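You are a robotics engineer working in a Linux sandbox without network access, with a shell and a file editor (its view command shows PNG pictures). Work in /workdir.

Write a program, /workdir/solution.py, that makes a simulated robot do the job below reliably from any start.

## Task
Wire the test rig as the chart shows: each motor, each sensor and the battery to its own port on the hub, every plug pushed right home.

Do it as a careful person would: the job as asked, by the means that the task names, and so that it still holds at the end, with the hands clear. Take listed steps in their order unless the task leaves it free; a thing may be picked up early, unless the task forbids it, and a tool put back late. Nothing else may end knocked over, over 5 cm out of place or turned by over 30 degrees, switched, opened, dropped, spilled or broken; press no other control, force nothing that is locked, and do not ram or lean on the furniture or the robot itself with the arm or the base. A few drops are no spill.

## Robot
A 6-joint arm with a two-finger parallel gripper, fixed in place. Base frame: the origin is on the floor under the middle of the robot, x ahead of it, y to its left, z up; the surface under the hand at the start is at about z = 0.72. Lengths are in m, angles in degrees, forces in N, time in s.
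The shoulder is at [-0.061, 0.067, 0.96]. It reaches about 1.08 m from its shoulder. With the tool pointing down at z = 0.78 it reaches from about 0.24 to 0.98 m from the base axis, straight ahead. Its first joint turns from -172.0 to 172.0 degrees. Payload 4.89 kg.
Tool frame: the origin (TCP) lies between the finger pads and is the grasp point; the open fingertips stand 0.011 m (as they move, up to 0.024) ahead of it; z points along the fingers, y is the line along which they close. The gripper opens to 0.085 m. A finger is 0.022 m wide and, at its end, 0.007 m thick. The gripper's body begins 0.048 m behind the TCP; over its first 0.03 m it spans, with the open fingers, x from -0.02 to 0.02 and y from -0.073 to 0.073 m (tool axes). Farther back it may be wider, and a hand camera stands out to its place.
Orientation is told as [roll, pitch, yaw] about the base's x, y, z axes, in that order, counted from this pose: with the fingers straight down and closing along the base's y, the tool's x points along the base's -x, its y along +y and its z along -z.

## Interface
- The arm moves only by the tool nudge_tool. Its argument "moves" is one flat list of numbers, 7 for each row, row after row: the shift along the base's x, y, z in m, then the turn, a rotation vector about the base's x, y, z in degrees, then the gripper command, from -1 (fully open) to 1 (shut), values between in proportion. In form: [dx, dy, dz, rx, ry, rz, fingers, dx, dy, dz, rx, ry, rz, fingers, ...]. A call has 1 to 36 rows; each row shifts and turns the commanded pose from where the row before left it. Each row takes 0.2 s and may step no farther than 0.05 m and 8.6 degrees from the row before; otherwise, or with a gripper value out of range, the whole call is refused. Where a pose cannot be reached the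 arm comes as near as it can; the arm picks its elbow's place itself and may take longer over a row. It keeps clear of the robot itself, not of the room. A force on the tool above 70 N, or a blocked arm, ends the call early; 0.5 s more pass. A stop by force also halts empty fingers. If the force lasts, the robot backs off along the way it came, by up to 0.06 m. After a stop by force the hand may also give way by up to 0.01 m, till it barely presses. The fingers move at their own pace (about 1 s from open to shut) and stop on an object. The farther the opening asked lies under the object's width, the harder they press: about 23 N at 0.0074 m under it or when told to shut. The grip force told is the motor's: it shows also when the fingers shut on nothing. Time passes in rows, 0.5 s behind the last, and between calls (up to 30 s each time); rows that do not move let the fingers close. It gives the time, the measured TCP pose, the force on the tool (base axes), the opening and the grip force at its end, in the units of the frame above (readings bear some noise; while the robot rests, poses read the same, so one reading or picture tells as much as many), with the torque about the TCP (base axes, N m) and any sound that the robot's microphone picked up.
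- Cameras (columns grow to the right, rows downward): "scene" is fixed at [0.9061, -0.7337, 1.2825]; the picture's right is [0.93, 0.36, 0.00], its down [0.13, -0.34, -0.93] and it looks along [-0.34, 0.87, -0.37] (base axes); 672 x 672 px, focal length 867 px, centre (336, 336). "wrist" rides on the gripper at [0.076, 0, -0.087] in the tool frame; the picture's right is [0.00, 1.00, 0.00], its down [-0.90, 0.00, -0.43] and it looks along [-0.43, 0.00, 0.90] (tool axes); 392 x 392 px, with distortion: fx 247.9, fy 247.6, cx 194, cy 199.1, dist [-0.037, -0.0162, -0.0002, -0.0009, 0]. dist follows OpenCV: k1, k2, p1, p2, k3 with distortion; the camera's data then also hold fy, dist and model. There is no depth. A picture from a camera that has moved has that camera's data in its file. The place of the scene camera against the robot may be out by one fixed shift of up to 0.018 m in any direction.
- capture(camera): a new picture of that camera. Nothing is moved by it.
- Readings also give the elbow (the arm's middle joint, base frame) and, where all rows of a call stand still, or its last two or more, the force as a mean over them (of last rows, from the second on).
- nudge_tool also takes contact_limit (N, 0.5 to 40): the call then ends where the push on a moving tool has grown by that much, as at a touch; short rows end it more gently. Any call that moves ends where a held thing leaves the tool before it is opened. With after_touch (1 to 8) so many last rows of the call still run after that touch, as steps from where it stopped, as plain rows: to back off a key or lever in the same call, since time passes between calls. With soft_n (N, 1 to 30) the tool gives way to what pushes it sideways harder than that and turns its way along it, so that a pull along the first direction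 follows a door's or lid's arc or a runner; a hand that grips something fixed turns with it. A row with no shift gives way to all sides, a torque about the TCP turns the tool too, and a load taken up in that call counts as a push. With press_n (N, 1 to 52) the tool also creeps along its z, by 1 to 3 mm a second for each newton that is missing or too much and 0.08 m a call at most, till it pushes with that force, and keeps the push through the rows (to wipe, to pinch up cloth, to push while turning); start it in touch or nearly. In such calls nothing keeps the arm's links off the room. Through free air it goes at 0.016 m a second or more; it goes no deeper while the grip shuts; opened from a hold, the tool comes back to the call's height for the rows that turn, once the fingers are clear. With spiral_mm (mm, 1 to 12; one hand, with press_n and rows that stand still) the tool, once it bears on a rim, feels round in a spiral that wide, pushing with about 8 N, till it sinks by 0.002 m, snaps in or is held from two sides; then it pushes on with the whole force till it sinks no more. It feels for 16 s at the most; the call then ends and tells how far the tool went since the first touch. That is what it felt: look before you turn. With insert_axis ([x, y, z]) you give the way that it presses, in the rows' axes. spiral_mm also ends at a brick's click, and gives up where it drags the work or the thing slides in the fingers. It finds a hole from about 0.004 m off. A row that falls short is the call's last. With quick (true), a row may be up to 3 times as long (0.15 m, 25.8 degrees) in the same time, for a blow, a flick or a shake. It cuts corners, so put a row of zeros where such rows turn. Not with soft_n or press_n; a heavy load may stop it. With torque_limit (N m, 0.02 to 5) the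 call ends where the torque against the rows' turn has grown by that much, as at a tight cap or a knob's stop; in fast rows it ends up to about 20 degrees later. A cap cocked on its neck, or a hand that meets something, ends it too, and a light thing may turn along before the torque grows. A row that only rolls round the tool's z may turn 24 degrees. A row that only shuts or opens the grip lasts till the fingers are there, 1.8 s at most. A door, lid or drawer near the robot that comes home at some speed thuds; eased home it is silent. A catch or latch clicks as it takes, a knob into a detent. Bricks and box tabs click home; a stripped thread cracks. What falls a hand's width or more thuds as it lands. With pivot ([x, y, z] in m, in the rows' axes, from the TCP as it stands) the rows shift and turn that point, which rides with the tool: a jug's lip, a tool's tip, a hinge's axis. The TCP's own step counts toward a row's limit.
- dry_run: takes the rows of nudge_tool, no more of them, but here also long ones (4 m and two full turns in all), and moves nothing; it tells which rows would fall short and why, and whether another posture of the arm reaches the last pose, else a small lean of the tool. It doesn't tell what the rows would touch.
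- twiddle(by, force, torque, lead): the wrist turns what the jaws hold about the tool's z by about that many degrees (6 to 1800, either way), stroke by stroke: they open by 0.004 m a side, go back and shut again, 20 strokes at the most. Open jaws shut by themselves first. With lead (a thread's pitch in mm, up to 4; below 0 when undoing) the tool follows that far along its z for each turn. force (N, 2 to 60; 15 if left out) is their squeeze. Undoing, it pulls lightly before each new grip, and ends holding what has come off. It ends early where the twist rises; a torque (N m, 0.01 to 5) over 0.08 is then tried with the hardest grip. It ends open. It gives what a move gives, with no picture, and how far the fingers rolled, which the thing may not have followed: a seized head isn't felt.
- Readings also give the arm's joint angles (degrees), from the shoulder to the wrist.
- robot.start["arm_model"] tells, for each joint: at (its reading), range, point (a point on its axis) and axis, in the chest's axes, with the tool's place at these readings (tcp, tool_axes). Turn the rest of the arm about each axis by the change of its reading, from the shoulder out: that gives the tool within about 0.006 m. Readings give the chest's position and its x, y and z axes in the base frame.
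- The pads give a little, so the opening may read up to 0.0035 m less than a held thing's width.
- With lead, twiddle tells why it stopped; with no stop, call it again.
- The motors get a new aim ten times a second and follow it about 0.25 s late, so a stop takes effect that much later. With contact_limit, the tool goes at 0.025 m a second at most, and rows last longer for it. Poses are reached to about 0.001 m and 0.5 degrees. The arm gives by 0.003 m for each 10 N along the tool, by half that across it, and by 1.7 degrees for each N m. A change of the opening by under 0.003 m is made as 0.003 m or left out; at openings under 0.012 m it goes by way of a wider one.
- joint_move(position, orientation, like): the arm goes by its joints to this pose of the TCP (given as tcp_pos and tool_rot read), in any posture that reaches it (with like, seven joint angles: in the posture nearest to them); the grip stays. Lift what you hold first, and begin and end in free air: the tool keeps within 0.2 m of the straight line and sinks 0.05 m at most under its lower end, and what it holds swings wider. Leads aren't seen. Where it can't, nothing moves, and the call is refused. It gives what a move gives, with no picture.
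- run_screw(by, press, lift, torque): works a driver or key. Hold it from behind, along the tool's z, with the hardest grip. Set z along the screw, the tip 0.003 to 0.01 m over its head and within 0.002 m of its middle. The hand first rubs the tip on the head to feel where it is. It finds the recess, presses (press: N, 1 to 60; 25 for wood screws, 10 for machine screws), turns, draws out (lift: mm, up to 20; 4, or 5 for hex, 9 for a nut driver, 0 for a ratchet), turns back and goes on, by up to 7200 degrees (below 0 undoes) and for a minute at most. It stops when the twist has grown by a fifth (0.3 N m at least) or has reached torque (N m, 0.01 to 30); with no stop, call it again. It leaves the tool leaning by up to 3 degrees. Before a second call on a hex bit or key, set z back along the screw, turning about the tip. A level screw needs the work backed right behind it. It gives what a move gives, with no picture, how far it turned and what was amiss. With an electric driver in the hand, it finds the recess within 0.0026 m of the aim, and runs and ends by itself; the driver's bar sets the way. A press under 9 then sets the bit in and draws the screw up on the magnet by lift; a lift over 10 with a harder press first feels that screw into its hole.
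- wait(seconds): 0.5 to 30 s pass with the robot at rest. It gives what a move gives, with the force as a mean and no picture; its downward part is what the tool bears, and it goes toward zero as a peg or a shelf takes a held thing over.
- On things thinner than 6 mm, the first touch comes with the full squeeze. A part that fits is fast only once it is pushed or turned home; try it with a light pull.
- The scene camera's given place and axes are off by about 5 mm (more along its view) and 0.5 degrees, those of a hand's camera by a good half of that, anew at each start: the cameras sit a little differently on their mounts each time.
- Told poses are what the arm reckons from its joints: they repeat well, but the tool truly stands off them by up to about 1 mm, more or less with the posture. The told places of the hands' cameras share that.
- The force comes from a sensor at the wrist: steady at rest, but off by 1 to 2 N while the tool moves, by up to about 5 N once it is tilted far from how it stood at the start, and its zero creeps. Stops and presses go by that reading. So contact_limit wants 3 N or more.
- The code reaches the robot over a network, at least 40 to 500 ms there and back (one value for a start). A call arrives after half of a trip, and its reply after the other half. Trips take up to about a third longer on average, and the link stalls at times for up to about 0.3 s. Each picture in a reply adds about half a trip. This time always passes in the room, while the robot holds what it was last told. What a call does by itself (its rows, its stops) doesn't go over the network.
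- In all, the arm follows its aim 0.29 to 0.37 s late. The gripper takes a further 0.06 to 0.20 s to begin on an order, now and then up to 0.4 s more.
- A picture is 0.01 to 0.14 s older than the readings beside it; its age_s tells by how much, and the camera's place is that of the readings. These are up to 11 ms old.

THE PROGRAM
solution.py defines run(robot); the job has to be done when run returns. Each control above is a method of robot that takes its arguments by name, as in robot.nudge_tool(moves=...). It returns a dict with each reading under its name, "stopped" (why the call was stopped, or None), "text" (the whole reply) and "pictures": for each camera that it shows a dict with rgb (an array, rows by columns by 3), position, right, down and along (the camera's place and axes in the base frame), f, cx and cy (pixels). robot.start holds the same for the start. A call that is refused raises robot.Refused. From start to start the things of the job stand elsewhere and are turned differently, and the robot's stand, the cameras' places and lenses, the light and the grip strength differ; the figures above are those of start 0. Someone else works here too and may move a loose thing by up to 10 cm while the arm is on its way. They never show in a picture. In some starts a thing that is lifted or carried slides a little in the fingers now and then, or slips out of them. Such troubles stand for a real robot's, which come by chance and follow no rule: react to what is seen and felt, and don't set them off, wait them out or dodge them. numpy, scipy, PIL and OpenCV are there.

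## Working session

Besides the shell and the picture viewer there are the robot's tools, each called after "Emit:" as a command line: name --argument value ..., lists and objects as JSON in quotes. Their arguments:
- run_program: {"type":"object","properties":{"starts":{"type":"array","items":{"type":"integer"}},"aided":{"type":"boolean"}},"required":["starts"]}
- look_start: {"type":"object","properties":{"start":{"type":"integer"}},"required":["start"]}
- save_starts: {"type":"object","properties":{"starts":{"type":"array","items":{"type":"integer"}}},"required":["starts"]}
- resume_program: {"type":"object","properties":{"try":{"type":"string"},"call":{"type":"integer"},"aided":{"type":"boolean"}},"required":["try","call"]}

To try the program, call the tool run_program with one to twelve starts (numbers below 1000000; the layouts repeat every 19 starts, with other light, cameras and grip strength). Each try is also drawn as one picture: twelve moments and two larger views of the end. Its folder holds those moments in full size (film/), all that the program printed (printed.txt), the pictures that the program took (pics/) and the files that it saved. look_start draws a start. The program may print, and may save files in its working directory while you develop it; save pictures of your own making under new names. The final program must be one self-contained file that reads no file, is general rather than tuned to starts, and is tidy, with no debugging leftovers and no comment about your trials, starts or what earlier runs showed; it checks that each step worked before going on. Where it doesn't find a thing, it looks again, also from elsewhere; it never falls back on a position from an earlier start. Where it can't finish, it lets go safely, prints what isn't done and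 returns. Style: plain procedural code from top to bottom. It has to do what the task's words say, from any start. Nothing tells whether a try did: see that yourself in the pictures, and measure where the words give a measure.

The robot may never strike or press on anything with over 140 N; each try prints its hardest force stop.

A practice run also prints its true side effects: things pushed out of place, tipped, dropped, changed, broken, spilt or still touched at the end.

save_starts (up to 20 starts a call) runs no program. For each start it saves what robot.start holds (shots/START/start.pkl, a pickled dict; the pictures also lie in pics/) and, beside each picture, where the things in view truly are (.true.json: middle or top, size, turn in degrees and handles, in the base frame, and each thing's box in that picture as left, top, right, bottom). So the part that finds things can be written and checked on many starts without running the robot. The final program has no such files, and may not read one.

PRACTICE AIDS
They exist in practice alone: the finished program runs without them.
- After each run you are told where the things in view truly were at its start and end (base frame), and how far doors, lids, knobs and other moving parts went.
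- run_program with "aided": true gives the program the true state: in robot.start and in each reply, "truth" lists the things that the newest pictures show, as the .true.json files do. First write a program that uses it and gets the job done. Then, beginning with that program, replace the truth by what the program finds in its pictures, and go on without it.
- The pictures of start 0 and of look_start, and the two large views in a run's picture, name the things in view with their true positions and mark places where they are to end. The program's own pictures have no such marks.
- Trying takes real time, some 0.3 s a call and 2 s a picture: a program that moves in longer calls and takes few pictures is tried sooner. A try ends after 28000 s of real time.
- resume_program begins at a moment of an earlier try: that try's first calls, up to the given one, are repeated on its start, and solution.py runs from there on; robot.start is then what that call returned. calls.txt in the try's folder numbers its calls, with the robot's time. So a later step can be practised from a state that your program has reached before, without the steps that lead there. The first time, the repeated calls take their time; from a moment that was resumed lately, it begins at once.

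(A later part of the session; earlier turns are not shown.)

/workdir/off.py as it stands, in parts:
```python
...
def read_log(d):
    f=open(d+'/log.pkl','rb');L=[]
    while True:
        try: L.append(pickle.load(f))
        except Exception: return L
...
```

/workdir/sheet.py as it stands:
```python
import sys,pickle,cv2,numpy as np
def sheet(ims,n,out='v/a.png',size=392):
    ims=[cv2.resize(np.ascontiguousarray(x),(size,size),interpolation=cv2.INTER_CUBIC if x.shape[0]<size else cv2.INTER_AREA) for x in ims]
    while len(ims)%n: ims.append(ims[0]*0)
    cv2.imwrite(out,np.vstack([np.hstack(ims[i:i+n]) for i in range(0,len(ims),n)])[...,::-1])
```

```bash
cd /workdir; cat src/p7_insert.py src/p8_plan.py src/dbg_tail.py; cat brief.py calls.py maps.py pics.py
```

```text
# ---------------------------------------------------------------- plugging in

CARRY_Z = 0.053


def holds_plug(job):
    return abs(job["reply"]["gripper_width"] - BODY[1]) < 0.0006


def tool_for(held, centre):
    """The tool's place and pitch that put the held plug level at this centre, facing the rig."""
    return np.asarray(centre) - turn(0, -held[4]) @ held[:3], -held[4]


def carry(job, held, name, tries):
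    """Lifts the held plug and brings it in front of a port; False if it is lost or its cable catches."""
    tool = tool_pose(job)
    height = CARRY_Z + 0.015 * min(tries // 3, 2)
    goal, pitch = tool_for(held, (-0.07, PORTS[name][0], height))
    stops = [((*tool[:2], goal[2]), tool[3], tool[4]), (goal, 0.0, pitch)]
    if tool[0] > -0.05:
        stops.insert(1, ((-0.06, tool[1], goal[2]), tool[3], tool[4]))
    stops.append((tool_for(held, (-0.04, PORTS[name][0], PORT_Z + 0.005))[0], 0.0, pitch))
    for place, yaw, pitch in stops:
        arrived = any(holds_plug(job) and move(job, place, yaw, pitch, step=0.005, contact_limit=min(4.5 + tries / 2, 9)) for _ in range(2))
        if not (arrived and holds_plug(job)):
            return False
    return True


def rear_offset(job, colour, held):
    """How much farther ahead the held plug's rear edge shows than where it was gripped; 0 if it is not clear."""
    view, offsets = look(job), np.arange(-0.014, 0.0141, 0.00025)
    lines = np.array([[(offset - BODY[0] / 2, aside, 0.0005 - BODY[2] / 2) for offset in offsets] for aside in (-0.007, -0.006, 0.006, 0.007)])
    tint = sample(view["tint"][..., colour], project(job, view, on_plug(tool_pose(job), on_plug(held, lines))))
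    sums = np.cumsum(np.clip(tint / max(np.percentile(tint, 85), 0.4), 0, 1).mean(0))
    rises = (sums[16:] - 2 * sums[8:-8] + sums[:-16]) / 8
    return offsets[8 + rises.argmax()] - 0.0008 if rises.max() > 0.35 else 0.0


def guesses(held, offset):
    """The poses that the plug may have in the hand, the likeliest first, as far as they leave the fingers room."""
    slides = [np.zeros(6)]
    if abs(offset) > 0.0013:
        ahead, up = np.array([offset, 0, 0, 0, 0, 0]), np.array([0, 0, offset / 0.55, 0, 0, 0])
        slides = [ahead, up, (ahead + up) / 2] if offset > 0 else [up, ahead, (ahead + up) / 2]
    errors = [(0, 0, 0, 0, 5, 0), (0, 0, 0, 0, -5, 0), (0, 0, 0.002, 0, 0, 0), (0, 0, -0.002, 0, 0, 0), (0, 0.002, 0, 0, 0, 0), (0, -0.002, 0, 0, 0, 0)]
    poses = [held + slide for slide in slides] + [held + slides[0] + error for error in errors]
    fronts = np.array([(0.011, 0, -TIP), (0.011, 0, 0.036 - TIP)])
    return [pose for pose in poses if -TIP - 0.004 < pose[2] < -0.01 and pose[0] < 0.02 and pose[4] < 40
            and ((fronts - pose[:3]) @ turn(0, pose[4]))[:, 0].max() < BODY[0] / 2 - 0.0005][:7]


def ease_off(job):
    """Takes back the push of the hand."""
    for _ in range(5):
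        push = -tool_force(job)[0]
        if push < 3.0:
            break
        shift(job, (-push / 4500, 0, 0), rest=1)


def push_home(job, colour, held):
    """Pushes the plug along the port's axis; True once it has snapped in and goes no farther."""
    def gap():
        return -on_plug(tool_pose(job), held[:3])[0] - BODY[0] / 2

    job["heard"] = ""
    shift(job, (gap() + 0.012, 0, 0), step=0.002, contact_limit=21)
    if "snap" not in job["heard"] and gap() < NOSE[colour] - 0.003:
        shift(job, (gap() + 0.012, 0, 0), step=0.002, contact_limit=float(np.clip(30 + tool_force(job)[0], 5, 30)))
    note("   push gap %.1f" % (gap() * 1000), job["heard"])
    if "snap" in job["heard"]:
        shift(job, (0.008, 0, 0), step=0.001, contact_limit=float(np.clip(21 + tool_force(job)[0], 4, 21)))
    ease_off(job)
    return "snap" in job["heard"]


def insert(job, colour, held, name):
    """Aims the held plug at a port and pushes it home, with other guesses if it misses; True once it is seated."""
    offset = rear_offset(job, colour, held)
    note("  offset %.1f" % (offset * 1000))
    for guess in guesses(held, offset):
        place, pitch = tool_for(guess, (-BODY[0] / 2 - NOSE[colour] - 0.004 - abs(offset), PORTS[name][0], PORT_Z))
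        move(job, place, 0.0, pitch, step=0.004, rest=1, contact_limit=6)
        home_in(job, place, 0.0, pitch)
        if not holds_plug(job):
            break
        if push_home(job, colour, guess):
            return True
        shift(job, (place[0] - 0.003 - tool_pose(job)[0], 0, 0), step=0.003, rest=1, contact_limit=20)
    return False


def take_hold(job, plug, name, tries):
    """Grips a loose plug; gives its pose in the hand, or None if it could only be put in a better place or not be had."""
    place, pulled = job["last"]
    stuck = np.linalg.norm(plug["pose"][:2] - place) < 0.01
    job["last"] = plug["pose"][:2], False
    views, there = inspect(job, plug)
    if not there and not stuck and plug["sureness"] > 2.8:
        note("  not there")
        return None
    lean = lean_for(job, [plug["pose"], seated_pose(name)])
    crowded = any(abs(PORTS[other][0] - PORTS[name][0]) < 0.04 for other in job["seated"])
    grip = plan_grip(job, views, plug, lean, (SHALLOW,) if crowded or lean else (DEEP, SHALLOW)) if there else dict(cost=np.inf)
    note("  pose", (plug["pose"] * [1e3, 1e3, 1e3, 1, 1, 1]).round(1), "c%.0f" % grip["cost"], "" if grip["cost"] == np.inf else "a%.0f h%.0f L%.0f" % (*[(grip[k] - plug["pose"][:3]) @ heading(plug["pose"][3]) * 1e3 for k in ("down", "hold")], lean))
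    plug["stirred"] = plug["mate"]["stirred"] = True
    if grip["cost"] == np.inf or (not pulled if stuck else grip["cost"] > 15 + 15 * tries):
        job["last"] = job["last"][0], True
        if pull_free(job, views, plug, tries) or grip["cost"] == np.inf:
            return None
    ahead = on_plug(plug["pose"], list(itertools.product(np.arange(0.018, 0.03, 0.002), (-0.012, -0.008, 0.008, 0.012), (0.004, 0.009))))
    opening = grip_plug(job, grip)
    note("  opening %.1f" % (opening * 1000))
    held = in_hand(job, plug["pose"])
    if opening < 0.012:
        let_go(job, grip["opening"])
        return None
    if grip["combs"] or clutter_at(job, views, ahead).max() > 0.6:
        note("  shed")
        shift(job, -0.04 * heading(plug["pose"][3]) + [0, 0, 0.003], step=0.004, contact_limit=5)
    if abs(opening - BODY[2]) < 0.0012:
        roll_over(job)
    elif abs(wrap(grip["yaw"] - plug["pose"][3])) > 90:
        put_down(job, plug, held, -np.clip(wrap(plug["pose"][3]), -90, 90))
        plug["pose"][3] += 180
    else:
        return held
    return None


def plug_in(job, plug, name):
    """One go at bringing a loose plug into a port, or at least into a better place for that."""
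    tries = job["tries"][name] = job["tries"].get(name, 0) + 1
    held = take_hold(job, plug, name, tries)
    if held is None:
        return
    if carry(job, held, name, tries) and insert(job, plug["colour"], held, name):
        plug["port"], plug["pose"] = name, seated_pose(name)
        job["seated"].append(name)
        let_go(job, NARROW)
    elif job["reply"]["gripper_width"] > 0.01 and "lost" not in (job["reply"]["stopped"] or ""):
        note("  put down", job["reply"]["gripper_width"], job["reply"]["stopped"])
        put_down(job, plug, held)
    else:
        note("  lost", job["reply"]["stopped"])
        plug["pose"] = tool_pose(job) * [1, 1, 0, 1, 0, 0]
        let_go(job, 0.026)


def grip_seated(job, name):
    """Grips the plug that is in a port; False if the fingers do not find it there."""
    tips = seated_pose(name)[:3] + [HOLD - 0.001 - job["proud"].get(name, 0.0), 0, SHALLOW - BODY[2] / 2]
    return come_down(job, tips, 0.0, lean_for(job, [seated_pose(name)]), NARROW) and set_grip(job, 0.0) > BODY[2]


def press_again(job, name):
    """Pushes a seated plug right home, in case a tug on its cable has drawn it out a little."""
    gripped = grip_seated(job, name)
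    x = tool_pose(job)[0]
    if gripped:
        shift(job, (0.014, 0, 0), step=0.002, contact_limit=21)
        ease_off(job)
    note("  press", name, gripped, "%.1f" % ((tool_pose(job)[0] - x) * 1000))
    let_go(job, NARROW)


def unplug(job, plug):
    if grip_seated(job, plug["port"]):
        held = in_hand(job, plug["pose"])
        shift(job, (-0.025, 0, 0), step=0.003, contact_limit=25)
        job["seated"].remove(plug["port"])
        put_down(job, plug, held)
    else:
        let_go(job, NARROW)


# ---------------------------------------------------------------- the order of the work

def hanging_loop(link):
    """Points along which a lead will about lie once it joins two ports."""
    first, second = (PORTS[name][0] for name in link)
    depth = np.sqrt((CABLE / 2) ** 2 - (0.6 * (second - first)) ** 2) * 0.95
    along = np.linspace(0, np.pi, 60)
    loop = np.column_stack([-0.037 - depth * np.sin(along), first + (second - first) * (1 - np.cos(along)) / 2])
    return np.vstack([loop, list(itertools.product((-0.01, -0.025), (first, second)))])


def left_end_first(plug):
    """A lead's plugs, first the one that goes to the left port if the cable is to lie without a curl."""
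    steps = np.diff(plug["cable"], axis=0)
    if len(steps) * STRIDE < CABLE / 2:
        left = plug["pose"][1] > plug["mate"]["pose"][1]
    else:
        angles = np.degrees(np.unwrap(np.arctan2(steps[:, 1], steps[:, 0])))
        left = angles[-1] - angles[0] + wrap(plug["pose"][3]) - wrap(plug["mate"]["pose"][3]) > 0
    return (plug, plug["mate"]) if left else (plug["mate"], plug)


def next_step(job):
    """The plug to move next and its port: the free end of a lead that is begun, else the handiest new lead."""
    links = [(name, job["chart"][name]) for name in DEVICES]
    loose = [plug for plug in all_plugs(job) if not plug["port"]]
    for plug in loose:
        name = job["chart"].get(plug["mate"]["port"])
        if name and name not in job["seated"] and job["tries"].get(name, 0) < MOST_TRIES:
            return plug, name
    trouble = {id(plug): min(plan_grip(job, nearest_views(job, job["views"], plug["pose"], 4), plug)["cost"], 60) / 15 for plug in loose}
    options = []
    for colour in COLOURS:
        leads = [left_end_first(plug) for plug in loose
                 if plug["colour"] == colour and plug["mate"]["pose"] is not None and not plug["mate"]["port"] and id(plug) < id(plug["mate"])]
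        free = [sorted(link, key=lambda name: -PORTS[name][0]) for link in links if PORTS[link[0]][1] == colour
                and not any(name in job["seated"] or job["tries"].get(name, 0) >= MOST_TRIES for name in link)]
        count = min(len(leads), len(free))
        for chosen, order in itertools.product(itertools.permutations(leads, count), itertools.permutations(free, count)) if count else ():
            ways = np.array([[PORTS[name][0] - plug["pose"][1] for plug, name in zip(*pair)] for pair in zip(chosen, order)])
            lead, link = chosen[0], order[0]
            loop = hanging_loop(link)
            cost = 25 * (ways ** 2).sum() + trouble[id(lead[0])] + trouble[id(lead[1])]
            cost -= 25 * min((np.array([[PORTS[name][0] - plug["pose"][1] for plug, name in zip(*pair)] for pair in zip(chosen, other)]) ** 2).sum()
                             for other in itertools.permutations(free, count))
            for plug in loose:
                near = np.linalg.norm(loop - plug["pose"][:2], axis=1).min()
                cost += 0 if any(plug is end for end in lead) else np.exp(-(near / 0.03) ** 2) * (3 if plug["pose"][0] > -0.055 else 1.2)
            for end in (0, 1):
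                mate = lead[1 - end]["pose"]
                crossing = max(0.0, ways[0, end] * (-1, 1)[end])
                covering = 2 * (abs(mate[1] - PORTS[link[end]][0]) < 0.03) * (2 if mate[0] > -0.06 else 0.5)
                extra = 20 * crossing + 2 * abs(ways[0, end]) + covering + 0.5 * (trouble[id(lead[end])] - trouble[id(lead[1 - end])])
                options.append((cost + extra + 0.7 * job["tries"].get(link[end], 0), lead[end], link[end]))
    return min(options, key=lambda option: option[0])[1:] if options else None


def wrong_plugs(job):
    """The seated plugs that are at odds with the chart, the one seated last first."""
    wrong = [plug for plug in all_plugs(job) if misplaced(job, plug["port"], plug["mate"]["port"])]
    return sorted(wrong, key=lambda plug: -job["seated"].index(plug["port"]))


def wire(job):
    """Looks, does the one thing that is due, and looks again, till all plugs are in and have been pressed home."""
    colours, pressed, mended = COLOURS, False, []
    for _ in range(MOST_ROUNDS):
        survey(job, colours)
        proud = [name for name in job["proud"] if mended.count(name) < 3]
        wrong, step, colours = wrong_plugs(job), next_step(job), COLOURS
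        if proud:
            note("proud", job["proud"])
            mended += proud
            for name in proud:
                press_again(job, name)
        elif wrong:
            note("unplug", wrong[0]["port"])
            unplug(job, wrong[0])
        elif step:
            note(f"t={job['reply']['t']:.0f}", step[1], (step[0]["pose"][:2] * 1000).round())
            plug_in(job, *step)
            unfinished = tuple(colour for colour in COLOURS if colour == step[0]["colour"] or set(ports_of(colour)) - set(job["seated"]))
            colours, pressed = (step[0]["colour"],) if len(job["seated"]) % 2 else unfinished, False
        elif not pressed:
            for name in sorted(job["seated"], key=PORTS.get):
                press_again(job, name)
            pressed = True
        else:
            return
    survey(job, COLOURS)


def run(robot):
    job = dict(robot=robot, reply=robot.start, rig=np.array([0.0, 0.0, TABLE_Z, 0.0]), mount=np.zeros(6), width=FULL_OPEN,
               heard="", seated=[], proud={}, plugs={}, odds={}, tries={}, last=(np.ones(2), False))
    views = find_rig(job)
    if not views or not calibrate(job, views):
        print("Not done: the rig was not found, so nothing is wired.")
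        return
    move(job, (-0.1, 0.1, 0.2))
    links = read_chart(job)
    move(job, (-0.1, 0.1, 0.22))
    if not links:
        print("Not done: the chart could not be read, so nothing is wired.")
        return
    note(links, job["rig"].round(4))
    job["chart"] = dict(links + [link[::-1] for link in links])
    wire(job)
    move(job, (-0.2, 0.0, 0.3), width=FULL_OPEN)
    faulty = set(PORTS) - set(job["seated"]) | set(job["proud"]) | {plug["port"] for plug in wrong_plugs(job)}
    for device, port in links:
        if faulty & {device, port}:
            print(f"Not done: {device} is not properly wired to {port}.")
    if not faulty:
        print("All seven leads are wired as the chart shows.")


LOG = []
def note(*a):
    with open("notes.txt", "a") as f: print(f"[{len(LOG) - 1}]", *a, file=f)

def show_map(t):
    t=np.clip(t,0,1);im=np.full(t.shape,40.,np.float32)
    for c,rgb in enumerate(((70,130,255),(255,40,40),(255,230,0))): im=im*(1-t[...,c:c+1])+t[...,c:c+1]*np.array(rgb)
    return im.astype(np.uint8)

_build, _survey, _LAST = build_map, survey, {}
def build_map(job, views):
    _LAST["s"] = _build(job, views)
    return _LAST["s"]
def survey(job, colours):
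    import pickle, time
    t0 = time.process_time()
    _survey(job, colours)
    im = show_map(from_above(_LAST["s"]) * 0.7)
    txt = " s%d" % len(job["seated"])
    for c in colours:
        P = job["plugs"][c]; o = sorted(job["odds"][c].items(), key=lambda kv: kv[1])
        txt += " %s%s m%s" % ("BRY"[c], [round(p.get("sureness", 0), 1) for p in P if not p["port"]], round(o[1][1]) if len(o) > 1 else "")
        for (i, j), col in zip(o[0][0], ((255,255,255),(0,255,0),(255,0,255))):
            for p in (P[i], P[j]):
                if p["pose"] is None: continue
                cv2.polylines(im,[(to_cell(on_plug(p['pose'],[[-.014,-.009,0],[.014,-.009,0],[.02,0,0],[.014,.009,0],[-.014,.009,0]]))*16).astype(np.int32)],True,col,1,cv2.LINE_AA,4)
                cv2.polylines(im,[(to_cell(p["cable"])*16).astype(np.int32)],False,col,1,cv2.LINE_AA,4)
    cv2.putText(im, str(len(LOG) - 1), (140, 420), 0, 0.8, (255, 255, 255), 2)
    cv2.imwrite("map_%04d.png" % (len(LOG) - 1), im[..., ::-1])
    pickle.dump({k: v for k, v in job.items() if k not in ("robot", "views", "clutter")}, open("job_%04d.pkl" % (len(LOG) - 1), "wb"))
    note("survey", len(job["views"]), txt, "cpu %.0f" % (time.process_time() - t0))

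_run = run
def run(robot):
    import pickle, time
    cv2.setNumThreads(1)
    out = open("log.pkl", "wb")
    def keep(item):
        LOG.append(item[0]); pickle.dump(item, out); out.flush()
    keep(("start", {}, dict(robot.start)))
    class Rec:
        start = robot.start
        Refused = robot.Refused
        def __getattr__(self, name):
            def f(**k):
                r = getattr(robot, name)(**k)
                d = dict(r)
                if d.get("pictures"):
                    d["pictures"] = {c: dict(p, rgb=cv2.imencode(".jpg", np.ascontiguousarray(p["rgb"]), [cv2.IMWRITE_JPEG_QUALITY, 97, cv2.IMWRITE_JPEG_SAMPLING_FACTOR, cv2.IMWRITE_JPEG_SAMPLING_FACTOR_444])[1]) for c, p in d["pictures"].items()}
                keep((name, k, d))
                return r
            return f
    t0 = time.time()
    try:
        _run(Rec())
    finally:
        print("real", round(time.time() - t0), "cpu", round(time.process_time()))
import sys,re,os
f=sys.argv[1];a=int(sys.argv[2]) if len(sys.argv)>2 else 0;b=int(sys.argv[3]) if len(sys.argv)>3 else 1e9
lines=[];out=''
for l in open(f+'/notes.txt'):
    m=re.match(r'\[(\d+)\] +(.*)',l)
    if not m or not a<=int(m[1])<=b: continue
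    t=re.sub(r'\s+',' ',m[2]).replace('[ ','[').replace(' ]',']')
    if t.startswith('survey'):
        lines.append(out);t=re.sub(r' cpu.*','',t[7:])
        def low(m):
            v=[x for x in m[1].split(', ') if x and float(x)<3.3];return '['+' '.join(v)+']' if v else ''
        t=re.sub(r' m60| m(?= |$)','',re.sub(r'\[(.*?)\]',low,t));out=m[1]+' '+t
    elif t.startswith('t='): out+=' | '+t.split()[1]
    elif t.startswith('pose'):
        v=[float(x) for x in re.search(r'\[(.*)\]',t)[1].split()];out+=' (%s)%s'%(' '.join('%.0f'%x for x in (v if v[4] or v[5] else v[:2]+v[3:4])),t.split(']')[1].replace(' a-2 h-2','').replace(' L0',''))
    elif t.startswith('opening'): out+=' w'+t.split()[1]
    elif t.startswith('offset'): out+=' o'+t.split()[1] if abs(float(t.split()[1]))>1.0 else ''
    elif t.startswith('push'): out+=(' OK' if abs(float(t.split()[2]))<1.2 else ' OK'+t.split()[2]) if 'snap' in t else ' x'+t.split()[2]
    elif t.startswith('press'): out+=' P'+(t[5:] if 'False' in t or float(t.split()[-1])>1.0 else '')
    elif t.startswith('[('): pass
    else: out+=' '+t[:60]
lines.append(out)
if os.environ.get('ALL'): print('\n'.join(lines))
else:
    o=''
    for l in lines:
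        m=re.fullmatch(r'\d+ (\d|10|12) s\d+[ BRY]*(m[3-5]\d[ BRY]*)* \| (\w+) \(\S+ \S+ \S+\) c\d+( a\S+ h\S+)?( L\S+)? w(17\.\d|18\.[0-3])( shed)? OK',l)
        o+=' '+m[3] if m else '\n'+l+'\n'
    print(re.sub(r'\n+','\n',o).strip())
exec(open('off.py').read())
d=sys.argv[1];L=read_log(d)
for i in range(int(sys.argv[2]),int(sys.argv[3])+1):
    n,k,r=L[i]
    if n=='nudge_tool':
        job=job_at(d,i);job['reply']=r
        x=[l[:90] for l in r['text'].splitlines() if not l.startswith(('t:','tcp','tool_rot','contact_f','mean f','moment','gripper_w','grasp_f','joint','elbow','chest','stopped in row'))]
        print(i,'%.0f'%r['t'],' '.join('%.1f'%v for v in tool_pose(job)*[1e3,1e3,1e3,1,1,1]),'F',' '.join('%.0f'%v for v in tool_force(job)),'w%.1f'%(r['gripper_width']*1e3),k.get('contact_limit',''),'STOP '+r['stopped'][15:50] if r['stopped'] else '',*x)
    else: print(i,n)
import sys,glob,cv2,numpy as np
d=sys.argv[1];a,b=int(sys.argv[2]),int(sys.argv[3]);x0,x1=(int(sys.argv[4]),int(sys.argv[5])) if len(sys.argv)>4 else (130,1130)
fs=[f for f in sorted(glob.glob(d+'/map_*.png')) if a<=int(f[-8:-4])<=b];o=[]
for f in fs:
    im=cv2.imread(f);im[395:430,130:230]=40;im=im[15:345,x0:x1].copy();cv2.putText(im,f[-8:-4],(5,320),0,0.7,(255,255,255),2);im[-1]=200;im[:,-1]=200;o.append(im)
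n=max(1,2000//(x1-x0))
while len(o)%n:o.append(o[0]*0)
im=np.vstack([np.hstack(o[i:i+n]) for i in range(0,len(o),n)]);cv2.imwrite('v/a.png',im);print(len(fs),im.shape)
exec(open('off.py').read())
# usage: pics.py n half run:call[:cx:cy] ...
n=int(sys.argv[1]);h=int(sys.argv[2]);ims=[];Ls={}
for a in sys.argv[3:]:
    p=a.split(':');d=glob.glob('runs/'+p[0])[0] if '_' in p[0] else d
    if '_' in p[0]: p=p[1:]
    if d not in Ls: Ls[d]=read_log(d)
    i=int(p[0])
    while Ls[d][i][0]!='capture': i+=1
    cx,cy=(int(p[1]),int(p[2])) if len(p)>2 else (196,196)
    cx,cy=np.clip([cx,cy],h,392-h)
    im=cv2.resize(pic(Ls[d],i)['rgb'][cy-h:cy+h,cx-h:cx+h][::-1,::-1],(392,392),interpolation=cv2.INTER_CUBIC)
    cv2.putText(im,d[-2:]+':'+str(i),(5,25),0,0.7,(255,255,255),2);ims.append(im)
sheet(ims,n)
```

```bash
cd /workdir; cat off.py; for s in 3 4 5 15; do echo "== $s"; python3 brief.py runs/010_start$s | cut -c1-220; done
```

```text
import pickle,time,glob,sys,os
for f in sorted(glob.glob('/workdir/src/p[0-9]*.py')): exec(compile(open(f).read(),f,'exec'))
np.set_printoptions(precision=4,suppress=True,linewidth=200)
cv2.setNumThreads(1)
from sheet import sheet
def note(*a): print(*a)
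COLOUR_NAMES=("blue","red","yellow")
def load_old(d):
    L=pickle.load(open(d+'/log.pkl','rb'));rig,mount=pickle.load(open(d+'/cal.pkl','rb'))
    job=dict(rig=rig,mount=mount,seated=[],plugs={},odds={},tries={});V=[];w=0.085
    for n,k,r in L:
        if 'gripper_width' in r: w=r['gripper_width']
        if n=='capture' and k['camera']=='wrist': V.append((r['pictures']['wrist'],w))
    return job,V,L
def read_log(d):
    f=open(d+'/log.pkl','rb');L=[]
    while True:
        try: L.append(pickle.load(f))
        except Exception: return L
def pic(L,i):
    c,p=list(L[i][2]['pictures'].items())[0]
    return dict(p,rgb=cv2.imdecode(p['rgb'],1))
def last_reply(L,i):
    while 'tcp_pos' not in L[i][2]: i-=1
    return L[i][2]
def job_at(d,i):
    fs=sorted(glob.glob(d+'/job_*.pkl'));fs=[f for f in fs if int(f[-8:-4])<=i] or fs[:1]
    return pickle.load(open(fs[-1],'rb'))
def view_at(job,L,i):
    class R:
        def capture(s,camera): return dict(pictures={camera:pic(L,i)})
    return look(dict(job,robot=R(),reply=last_reply(L,i)),L[i][1]['camera'])
def caps(L,a,b): return [i for i in range(a,min(b+1,len(L))) if L[i][0]=='capture']
def show_map(t):
    t=np.clip(t,0,1);im=np.full(t.shape,40.,np.float32)
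    for c,rgb in enumerate(((70,130,255),(255,40,40),(255,230,0))): im=im*(1-t[...,c:c+1])+t[...,c:c+1]*np.array(rgb)
    return im.astype(np.uint8)
def survey_calls(L,b):
    I=[];i=b
    while L[i][0]=='capture' and L[i-1][0]=='nudge_tool' and abs(L[i-1][2]['tcp_pos'][2]-0.91)<0.01: I.append(i);i-=2
    return I[::-1]
def surveys(d): return sorted(int(f[-8:-4]) for f in glob.glob(d+'/job_*.pkl'))
def true_plugs(job,L,i):
    while 'truth' not in L[i][2]: i-=1
    o,ax=rig_frame(job)
    return [(COLOUR_NAMES.index(t['name'].split()[0]),(np.array(t['centre'])-o)@ax,t.get('yaw',0)+90-job['rig'][3],t.get('tilt')) for t in L[i][2]['truth'] if t['name'].endswith('plug')]
== 3
== 4
== 5
== 15Traceback (most recent call last):
  File "/workdir/brief.py", line 12, in <module>
    t=re.sub(r' m60| m(?= |$)','',re.sub(r'\[(.*?)\]',low,t));out=m[1]+' '+t
                                  ~~~~~~^^^^^^^^^^^^^^^^^^^^
    return _compile(pattern, flags).sub(repl, string, count)
           ~~~~~~~~~~~~~~~~~~~~~~~~~~~~^^^^^^^^^^^^^^^^^^^^^
  File "/workdir/brief.py", line 11, in low
    v=[x for x in m[1].split(', ') if x and float(x)<3.3];return '['+' '.join(v)+']' if v else ''
                                            ~~~~~^^^
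ValueError: could not convert string to float: 'np.float64(4.5)'
Traceback (most recent call last):
  File "/workdir/brief.py", line 12, in <module>
    t=re.sub(r' m60| m(?= |$)','',re.sub(r'\[(.*?)\]',low,t));out=m[1]+' '+t
                                  ~~~~~~^^^^^^^^^^^^^^^^^^^^
  File "/workdir/brief.py", line 11, in low
    v=[x for x in m[1].split(', ') if x and float(x)<3.3];return '['+' '.join(v)+']' if v else ''
                                            ~~~~~^^^
ValueError: could not convert string to float: 'np.float64(4.4)'
Traceback (most recent call last):
  File "/workdir/brief.py", line 12, in <module>
    t=re.sub(r' m60| m(?= |$)','',re.sub(r'\[(.*?)\]',low,t));out=m[1]+' '+t
                                  ~~~~~~^^^^^^^^^^^^^^^^^^^^
  File "/workdir/brief.py", line 11, in low
    v=[x for x in m[1].split(', ') if x and float(x)<3.3];return '['+' '.join(v)+']' if v else ''
                                            ~~~~~^^^
ValueError: could not convert string to float: 'np.float64(4.5)'
Traceback (most recent call last):
  File "/workdir/brief.py", line 12, in <module>
    t=re.sub(r' m60| m(?= |$)','',re.sub(r'\[(.*?)\]',low,t));out=m[1]+' '+t
                                  ~~~~~~^^^^^^^^^^^^^^^^^^^^
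  File "/workdir/brief.py", line 11, in low
    v=[x for x in m[1].split(', ') if x and float(x)<3.3];return '['+' '.join(v)+']' if v else ''
                                            ~~~~~^^^
ValueError: could not convert string to float: 'np.float64(4.5)'
```

```bash
cd /workdir; sed -i 's/^    t=re.sub(r.\\s+., . .,m\[2\])/&/' brief.py; python3 - <<'E'
s=open('/workdir/brief.py').read()
s=s.replace("    if t.startswith('survey'):","    t=re.sub(r'np.float\\d+\\((.*?)\\)',r'\\1',t)\n    if t.startswith('survey'):")
open('/workdir/brief.py','w').write(s)
E
for s in 3 4 5 15; do echo "== $s"; python3 brief.py runs/010_start$s | cut -c1-220; done
```

```text
== 3
RIGHT M3 LEFT
177 6 s3 B m59 | M2 (-113 298 25) c2 w17.9 o1.2 OK
 PWR BATTERY COLOUR S1
400 12 s8 B Y | S2 (-97 -357 28) c2 w17.9 o-3.0 x10.4 OK4.1
448 8 s9 Y m29 | RANGE (-78 -372 -65) c2 L-5 w17.9 OK
494 10 s10 B Y m29 | TOUCH (-31 -120 -6) c0 w17.9 OK
534 8 s11 Y m30 | S3 (-26 -70 9 -6 0 1) cinf  pinch 35 2.7 [-19. -78.]
568 8 s11 Y m16 | S3 (-81 -82 24) c33 a24 h-2 w17.9 x6.7 x6.4 x9.9 x10.1 x6.8 x10.3 x9.7 put down 0.0179 None
641 8 s10 Y[3.1] m1 | S2 (-114 -30 55) cinf  pinch 39 2.7 [41. -91.]
680 10 s10 B Y[3.1] m2 | S2 (-87 -52 9 41 5 -2) c167 a22 h-2 pinch 39 2.3 [16. -58.]
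718 10 s10 B Y[3.2 2.9] m6 proud {'S1': 0.0012600779146014433} P S1 True 2.1
746 10 s10 B R Y[3.2 2.9] m6 | S2 (-82 -57 10 57 9 -1) c93 a-30 h-8 w12.5 shed lost None
783 10 s10 B Y[2.8] m7 | S2 (-54 -66 9 30 3 -5) c26 a-22 h-8 w17.9 shed x6.4 x11.8 OK3.3
832 8 s10 Y[3.0] m22 unplug S2
863 10 s9 B R Y[3.0] m4 | S3 (-89 -84 12 37 18 -2) cinf  pinch 32 4.9 [-73. -33.]
897 8 s9 Y[3.1 2.8] m10 | S3 (-153 -127 32) cinf  pinch 16 2.3 [37. -93.]
931 8 s9 Y[2.9] m26 | S3 (-143 -170 10 52 9 6) c99 a-30 h-8 pinch 10 2.3 [11. -59.]
987 18 s9 Y[2.6] m25 | S3 (-146 -185 10 51 9 6) c95 a-30 h-8 w18.2 shed o8.5 OK-4.5
1056 22 s10 B Y[3.1 2.4] m7 | S1 (-109 -145 -10) cinf  pinch 21 2.7 [-3. -100.]
1094 10 s9 B Y[3.0] m24 | S2 (-103 -276 -34) c2 w17.9 OK
1140 10 s10 B Y[3.1] m24 | TOUCH (-25 -314 -33) cinf  pinch 9 2.7 [-55. 24.]
1179 10 s9 B Y m3 | RANGE (-107 -372 -39) c2 L-5 w17.9 OK
1224 10 s10 B Y[3.1] m4 | TOUCH (-110 -296 9 -42 6 4) c70 a-30 h-8 pinch 6 2.7 [29. 28.]
1262 10 s10 B Y m22 proud {'RANGE': 0.0} P RANGE False 0.0
1291 10 s10 B R Y m10 proud {'RANGE': 0.0014556522811891605} P RANGE True 2.7
1319 10 s10 B R Y[3.2] m2 unplug RANGE
1350 10 s9 B R Y m3 | RANGE (-83 -262 -20) c2 L-5 w17.9 OK
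1393 10 s10 B Y m2 | TOUCH (-71 -384 -23) c11 a8 h-2 w17.9 OK
1432 8 s11 Y m4 proud {'RANGE': 0.0} P RANGE False 0.0
1461 10 s11 B R Y m6 | S1 (-86 -106 -4) c14 a8 h-2 w17.9 OK
1505 10 s12 B Y m19 unplug TOUCH
 RANGE
1578 8 s11 Y m31 | TOUCH (-81 -410 15 -61 -22 85) c0 w15.2
1613 8 s11 Y m31 | TOUCH (-87 -414 13 -70 -19 94) c0 pinch 6 3.0 [-37. -16.]
1648 8 s11 Y m16 | TOUCH (-109 -429 -53) c0 w17.9 OK
1694 12 s12 B Y m17 | ARM (-104 110 10) c53 a24 h-2 pinch 14 2.7 [-76. -26.]
1725 6 s12 B proud {'S3': 0.0011613164188887977} P S3 True 1.5
1756 10 s12 B R Y m17 | ARM (-179 92 16) c23 a-18 h-8 w17.9 shed OK
 M1
1836 6 s14 B proud {'BATTERY': 0.00074160098817618} P
1865 10 s14 B R Y m18 P P P P P P S2 True 1.1 P P P P P P P P
1988 10 s14 B R Y m18
== 4
58 10 s0 B R Y m48 | TOUCH not there
 LEFT M2 M1 ARM
255 12 s4 B R Y m39 | S3 not there
288 12 s4 B R Y m39 | TOUCH not there
321 12 s4 B R Y m39 | S3 not there
354 12 s4 B R Y m41 | TOUCH not there
387 12 s4 B R Y m39 | S3 (-137 -187 9 -34 6 1) c2 w18.1 OK
425 8 s5 Y m53 | TOUCH not there
450 8 s5 Y | TOUCH (-151 -231 9 -38 -0 -1) cinf  pinch 11 2.7 [-36. 18.]
486 8 s5 Y m53 | TOUCH (-208 -221 11 -83 12 1) c2 w18.4 x7.3 x-3.2 x-4.7 x-4.7 x-6.5 x-6.4 x-6.1 put down 0.0181 None
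572 8 s5 Y[2.8] m48 | TOUCH not there
617 18 s5 Y[2.9] | TOUCH (-41 -267 11 -15 -4 1) cinf  pinch 11 2.7 [-29. 27.]
652 8 s5 Y m41 | TOUCH (-50 -228 11 39 0 16) c0 w15.1
687 8 s5 Y[3.0] m30 | TOUCH (-79 -256 16 5 -31 -23) c0 w22.4 put down 0.0224 None
721 8 s5 Y[3.1] m39 | TOUCH (-70 -260 16 -0 -34 -24) c0 pinch 11 2.7 [-15. 37.]
775 18 s5 Y[2.9 0.0] m18 | TOUCH not there
800 8 s5 Y[2.8] m32 | PWR (-38 12 34) c2 w18.1 OK
878 26 s6 B R Y[2.9] m46 | BATTERY (-25 -38 33) cinf  pinch 3 2.7 [-57. -19.]
923 12 s6 B R Y[3.0] m47 | BATTERY (-70 -61 34) c2 w18.1 OK
960 6 s7 R | S1 not there
985 8 s7 Y[3.0] m50 | COLOUR not there
1010 8 s7 Y[2.9] m50 | S1 not there
1035 8 s7 Y[3.2] m51 | COLOUR not there
1060 8 s7 Y[3.1] m52 | S1 not there
1085 8 s7 Y[3.0] m52 | RANGE not there
1110 8 s7 Y[3.0] m50 | COLOUR not there
1135 8 s7 Y[3.1] m50 | S2 not there
1160 8 s7 Y[3.0] m51 | RANGE (-135 -380 11) c2 L-5 w18.1 OK
1235 26 s8 B Y[0.0] m22 | S2 (-134 -307 47) c2 w18.1 OK
1294 18 s9 Y[0.0] m11 | S1 not there
1319 8 s9 Y[3.1] m31 | S1 (-119 -63 9 25 2 -0) cinf  pinch 25 3.2 [-98. 21.]
1373 18 s9 Y[2.7 2.7 0.0] m31 | COLOUR (-172 -120 8) c1 a-4 h-4 w18.1 put down 0.0181 stopped in row 5: the force on the tool chan
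1456 22 s8 B R Y[3.0 2.3] m8
1456 22 s8 Y[3.0 2.3] m8 | PWR (-136 -68 43) c0 w18.1 OK
1492 6 s9 R proud {'BATTERY': 0.0008292261432532033} P BATTERY True 2.3
1544 22 s9 B R Y[2.3] m11 | COLOUR (-165 -272 9 -46 7 2) c4 a-6 h-6 w18.1 OK
1586 10 s10 B Y[3.2] m26 | S1 (-37 -143 11 -5 14 -0) c2 w18.1 OK
1626 8 s11 Y[3.2] m14 | M3 (-98 88 -0) c42 a-30 h-8 pinch 3 3.2 [-30. -52.]
 M3
1700 10 s12 B Y[3.0] m3 | RIGHT (-96 139 11) c18 a14 h-2 w18.1 OK
1739 8 s13 B P P P P P P P P P P P P P
1868 10 s13 B R Y[2.9] m10
== 5
BATTERY PWR LEFT M2
222 12 s4 B m17 Y | ARM (-58 176 15) c0 w18.0 OK
256 6 s5 B m19 | M1 (-36 130 21) c2 w18.0 OK
 TOUCH
344 8 s7 Y m50 | S3 (-154 -170 29) c20 a-18 h-8 w18.0 shed o8.2 OK
 M3
432 6 s9 B | RIGHT (-95 107 -6) c58 a24 h-2 pinch 11 2.4 [-79. 13.]
 RIGHT S2 RANGE
588 8 s12 Y | S1 (-96 -88 23) c93 a24 h-2 pinch 3 3.2 [-39. 9.]
 S1
664 8 s13 Y | COLOUR (-76 -133 19) c147 L-10 pinch 33 2.0 [-13. 58.]
698 8 s13 Y | COLOUR (-112 -132 -9) c64 a-24 h-8 L-10 pinch 11 2.8 [-30. 52.]
731 8 s13 Y[2.9] | COLOUR (-117 -136 -14) c46 a-24 h-8 L-10 w18.0 shed put down 0.018 stopped in row 4: the force on the tool chang
791 10 s11 B m53 R[3.1] Y
 COLOUR
832 8 s10 R[3.1] Y | PWR (-144 -172 25) c10 a4 h-2 w18.0 shed OK
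902 12 s9 B m48 R Y m32
902 12 s9 R proud {'COLOUR': 0.0} P COLOUR False 0.0
933 12 s9 B m43 R Y proud {'COLOUR': 0.0} P COLOUR True 2.3
968 12 s9 B m37 R Y | BATTERY (-110 -258 -60) c180 a-30 h-8 pinch 14 1.6 [-59. -9.]
 BATTERY
1036 8 s10 R Y m58 | S3 (-109 -30 11 -74 -11 7) c2 a-6 h-6 w14.8 shed
 S2
1118 8 s11 Y | RANGE (3 -447 7 -49 4 4) cinf  pinch 18 1.2 [-81. 59.]
 RANGE
1192 8 s12 Y | S3 (-101 4 12 -59 -12 92) c2 w15.2
1230 8 s12 Y | S3 (-90 7 12 -62 -11 91) c2 w14.8
1265 8 s12 Y | TOUCH (-163 -154 9 -57 4 5) c93 a-30 h-8 pinch 10 3.2 [-39. 46.]
1302 8 s12 Y | TOUCH (-163 -114 -34) c27 a-30 h-8 w18.4 shed x6.6 x6.4 x8.6 x8.9 OK
1367 8 s13 Y | S3 (-91 16 12 21 -8 87) c4 a-6 h-6 w14.8
1403 8 s13 Y | S3 (-79 -0 12 20 -11 89) c22 a-20 h-8 w15.2 shed
1441 8 s13 Y | S3 (-102 -30 12 20 -11 88) c23 a-20 h-8 w14.8 shed
1479 8 s13 Y | S3 (-123 -54 12 18 -11 88) c21 a-20 h-8 w15.2 shed
1516 8 s13 Y | S3 (-148 -78 12 24 -12 88) c22 a-20 h-8 w15.2 shed
1553 8 s13 Y[3.2] | S3 (-167 -101 9 24 1 88) c31 a-22 h-8 w15.2 shed
1590 8 s13 Y[3.1] | S3 (-192 -127 9 36 1 88) c9 a-8 h-8 w14.8
1625 8 s13 Y[3.1] | S3 (-183 -138 11 39 -6 88) c24 a-20 h-8 w14.8 shed
1662 8 s13 Y[3.2] P P P P P P P P P P P P P
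1786 10 s13 B m16 R Y[3.2]
== 15
ARM
99 6 s1 B m24 | M1 (-56 55 -8) c0 w17.9 o1.2 OK
144 10 s2 B m24 R Y | LEFT (-96 309 11) c0 w17.9 OK
 M2 PWR BATTERY TOUCH S3
389 10 s8 B Y m53 | S2 (-29 -312 -12) c4 L-5 w17.9 x8.6 OK
 RANGE COLOUR
519 8 s11 Y | S1 (-25 -98 -0) cinf  pinch 29 3.2 [-45. -66.]
554 8 s11 Y | S1 (-25 -98 1) cinf  pinch 31 3.2 [-47. -88.]
587 8 s11 Y | S1 (-26 -98 5) cinf  pinch 31 3.2 [-41. -69.]
621 8 s11 Y[3.2] proud {'S3': 0.0} P S3 True 2.1
649 10 s11 B R Y | S1 (-26 -97 6) cinf  pinch 29 3.2 [-49. -63.]
683 8 s11 Y | S1 (-26 -97 8) cinf  pinch 31 3.2 [-47. -88.]
717 8 s11 Y proud {'S3': 0.0} P S3 True 2.3
746 10 s11 B R Y | S1 (-26 -97 9) cinf  pinch 3 3.2 [-45. -40.]
781 8 s11 Y[3.2] | S1 (-26 -97 11) cinf  pinch 3 3.2 [-45. -40.]
814 8 s11 Y[3.1] | S1 (-26 -96 11) cinf  pinch 3 3.2 [-45. -40.]
847 8 s11 Y | S1 (-26 -94 8 10 -1 -5) cinf  pinch 3 3.2 [-57. -57.]
880 8 s11 Y[3.2] proud {'S3': 0.0007014870149806632} P S3 True 2.8
911 10 s11 B R Y | S1 (-26 -89 12) cinf  pinch 30 3.2 [-48. -64.]
944 8 s11 Y | S1 (-26 -87 18) cinf  pinch 32 3.2 [-44. -90.]
977 8 s11 Y | S1 (-25 -86 26) cinf  pinch 3 0.0 [-45. -66.]
1008 8 s11 Y | RIGHT (-74 208 -1) c48 a-30 h-8 pinch 3 2.9 [-20. 35.]
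 RIGHT M3
1124 6 s13 B P P P P P S3 True 3.3 P P P P P P P P
1247 10 s13 B R Y
```

```bash
cd /workdir; cat > force.py <<'E'
exec(open('off.py').read())
for d in sys.argv[1:]:
    L=read_log(d)
    for i,(n,k,r) in enumerate(L):
        if n=='nudge_tool' and r['stopped'] and not k.get('contact_limit') or n=='nudge_tool' and np.linalg.norm(r['contact_force'])>36:
            print(d,i,k.get('contact_limit'),r['stopped'],np.round(r['contact_force']))
        elif n=='nudge_tool' and r['stopped'] and 'changed by' not in r['stopped']: print(d,i,r['stopped'])
E
python3 force.py runs/010_start* | cut -c1-260; for s in 0 1 6 7; do echo "== $s"; python3 brief.py runs/010_start$s | cut -c1-220; done
```

```text
runs/010_start3 759 None stopped in row 1: the force on the tool passed its limit at 169 N (the readings are from after the stop); the commanded pose is now the measured one [ 1. -1. -1.]
== 0
S1 COLOUR M1 ARM S2
268 8 s5 Y[3.0 3.0] m44 | RANGE (-35 -276 4) c0 w17.9 OK
313 10 s6 B R Y[3.0 2.9] | BATTERY (-44 10 -13) c0 w17.9 OK
352 6 s7 R | PWR (-32 79 5) cinf  pinch 3 2.8 [-37. -15.]
385 6 s7 R | PWR (-78 82 10 42 10 -1) c18 a-16 h-8 w17.9 shed OK
434 10 s8 B R Y[3.1 2.9] | M2 (-69 309 20) c2 w17.9 OK
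 LEFT
522 10 s10 B Y[3.1 2.9] | TOUCH (-168 -231 20) cinf  pinch 3 3.1 [-17. -36.]
561 10 s10 B Y | S3 (-173 -212 15) c4 a-6 h-6 w17.9 shed OK-1.5
 TOUCH
647 10 s12 B Y | RIGHT (-148 34 77) cinf  pinch 3 3.1 [-38. -12.]
 RIGHT
743 18 s13 B[2.3] | M3 (-26 -16 11 60 -15 6) cinf  pinch 25 2.5 [-52. 60.]
779 8 s13 B | M3 (-84 -58 11 -46 10 3) c21 a8 h-2 w17.9 OK
818 8 s14 B P P P P P P P P P P P P P P
948 10 s14 B R Y
== 1
BATTERY PWR COLOUR S1 RANGE S2 M2 LEFT M1
432 6 s9 B m44 | ARM (-26 239 -38) cinf  pinch 3 3.2 [-55. -23.]
 ARM TOUCH
550 8 s11 Y | S3 (-96 -91 21) c100 a-26 h-8 pinch 18 1.2 [-93. -36.]
584 8 s11 Y | S3 (-184 -142 10) c30 a-20 h-8 w17.9 shed o11.2 OK-2.3
630 10 s12 B Y | RIGHT (-133 171 10 -42 7 2) cinf  pinch 12 3.2 [-51. 86.]
660 6 s12 B | RIGHT (-174 243 14 -48 -7 -4) c27 a-30 h-8 w18.5 shed x10.5 x10.5 x11.2 x11.9 OK-1.4
716 6 s13 B | M3 (-156 194 -31) c88 a22 h-2 pinch 11 3.2 [-26. 76.]
 M3
785 8 s14 B P P P P P P P P P P P P P P
922 10 s14 B R Y
== 6
RANGE
100 8 s1 Y m51 | S2 not there
125 8 s1 Y m54 | S2 (-172 -226 8 62 0 1) cinf  pinch 11 2.8 [3. -40.]
159 8 s1 Y m54 | S2 (-179 -262 9 75 5 0) c0 w18.0 o-1.5 x8.4 OK
 S3 TOUCH S1
343 8 s4 Y[2.9] m33 | COLOUR (-72 -141 -35) c20 a-14 h-8 L-5 w18.0 shed o1.2 OK
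385 8 s5 Y[3.2] | S3 (-30 -130 16) c2 w18.0 OK
 BATTERY PWR M1 ARM LEFT
638 8 s11 B m58 | M2 (-112 266 -25) c2 w18.0 o1.5 OK-1.9
681 8 s12 B | RIGHT (-133 108 8 6 0 -5) c65 a-20 h-8 pinch 15 2.5 [-49. -63.]
 RIGHT
758 8 s13 B m59 proud {'M1': 0.0021430428397907365} P M1 True 5.2
786 10 s13 B R Y m58 | M3 (-126 -47 -70) c2 w18.0 o1.2 OK
826 8 s14 B P P P P P P P P P P P P P P
959 10 s14 B R Y
== 7
ARM M1 M2
186 8 s3 B m9 | LEFT (-103 343 52) c0 w18.0 OK
231 10 s4 B m28 R Y m59 | S3 (-129 -98 14) c0 w18.0 OK
 TOUCH RANGE S2 S1 COLOUR
492 10 s10 B R[3.1] Y | PWR (-40 5 -8) c2 w18.0 OK
527 6 s11 R | BATTERY (-46 -45 -4) c100 a-28 h-8 pinch 4 3.1 [-60. 4.]
 BATTERY
600 8 s12 B R | M3 (-28 238 31) cinf  pinch 3 2.8 [-57. -18.]
 RIGHT M3
707 6 s14 B P P P P P P P P P P P P P P
848 10 s14 B R Y
```

```bash
cd /workdir; python3 calls.py runs/010_start3 746 768; python3 maps.py runs/010_start3 400 863 500 1130
```

```text
746 capture
747 1381 -5.3 -132.8 109.5 0.0 0.0 -0.1 F 1 -1 -0 w84.7  
748 capture
749 1383 -6.3 -56.6 110.7 0.0 0.0 -0.1 F 1 -2 -0 w84.7  
750 capture
751 1385 -5.3 19.0 109.7 0.0 0.1 -0.1 F 1 -2 0 w84.7  
752 capture
753 1387 -102.1 -56.8 109.8 0.0 -0.2 0.4 F 2 -1 0 w84.7  
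754 capture
755 1392 -98.3 -81.7 109.8 56.6 0.1 0.1 F 1 -1 -0 w26.2  
756 1393 -99.0 -81.6 67.9 56.5 0.1 0.1 F 1 -1 0 w26.2  
757 1396 -99.0 -81.9 32.2 56.5 0.0 -0.4 F 1 -1 0 w26.2 4 
758 1398 -87.1 -62.8 31.4 56.5 0.1 0.1 F 1 -2 -0 w26.2 5 
759 1400 -83.5 -66.6 40.3 56.5 0.1 -0.8 F -0 -1 -1 w12.5  STOP 1: the force on the tool passed its stops so far: 1, the hardest at 169 N
760 1403 -97.2 -107.9 56.4 56.5 0.3 -3.3 F 1 -1 -0 w0.0 5  stops so far: 1, the hardest at 169 N
761 1404 -97.3 -107.9 56.4 56.5 0.3 -3.3 F 2 -1 -0 w25.8   stops so far: 1, the hardest at 169 N
762 1406 -96.9 -108.0 109.3 56.5 0.3 -3.3 F 2 -1 -0 w25.8   stops so far: 1, the hardest at 169 N
763 1407 -97.2 -108.1 110.9 56.5 0.3 -3.3 F 1 -1 -1 w25.8   stops so far: 1, the hardest at 169 N
764 1409 -79.9 -414.8 190.1 -0.3 0.1 0.2 F 1 -1 0 w85.1   stops so far: 1, the hardest at 169 N
765 capture
766 1412 -79.9 -221.2 189.4 0.2 0.0 0.0 F 2 -2 -0 w85.1   stops so far: 1, the hardest at 169 N
767 capture
768 1415 -79.8 -26.9 189.9 -0.3 -0.1 -0.1 F 1 -2 -0 w85.1   stops so far: 1, the hardest at 169 N
12 (1320, 1890, 3)
```

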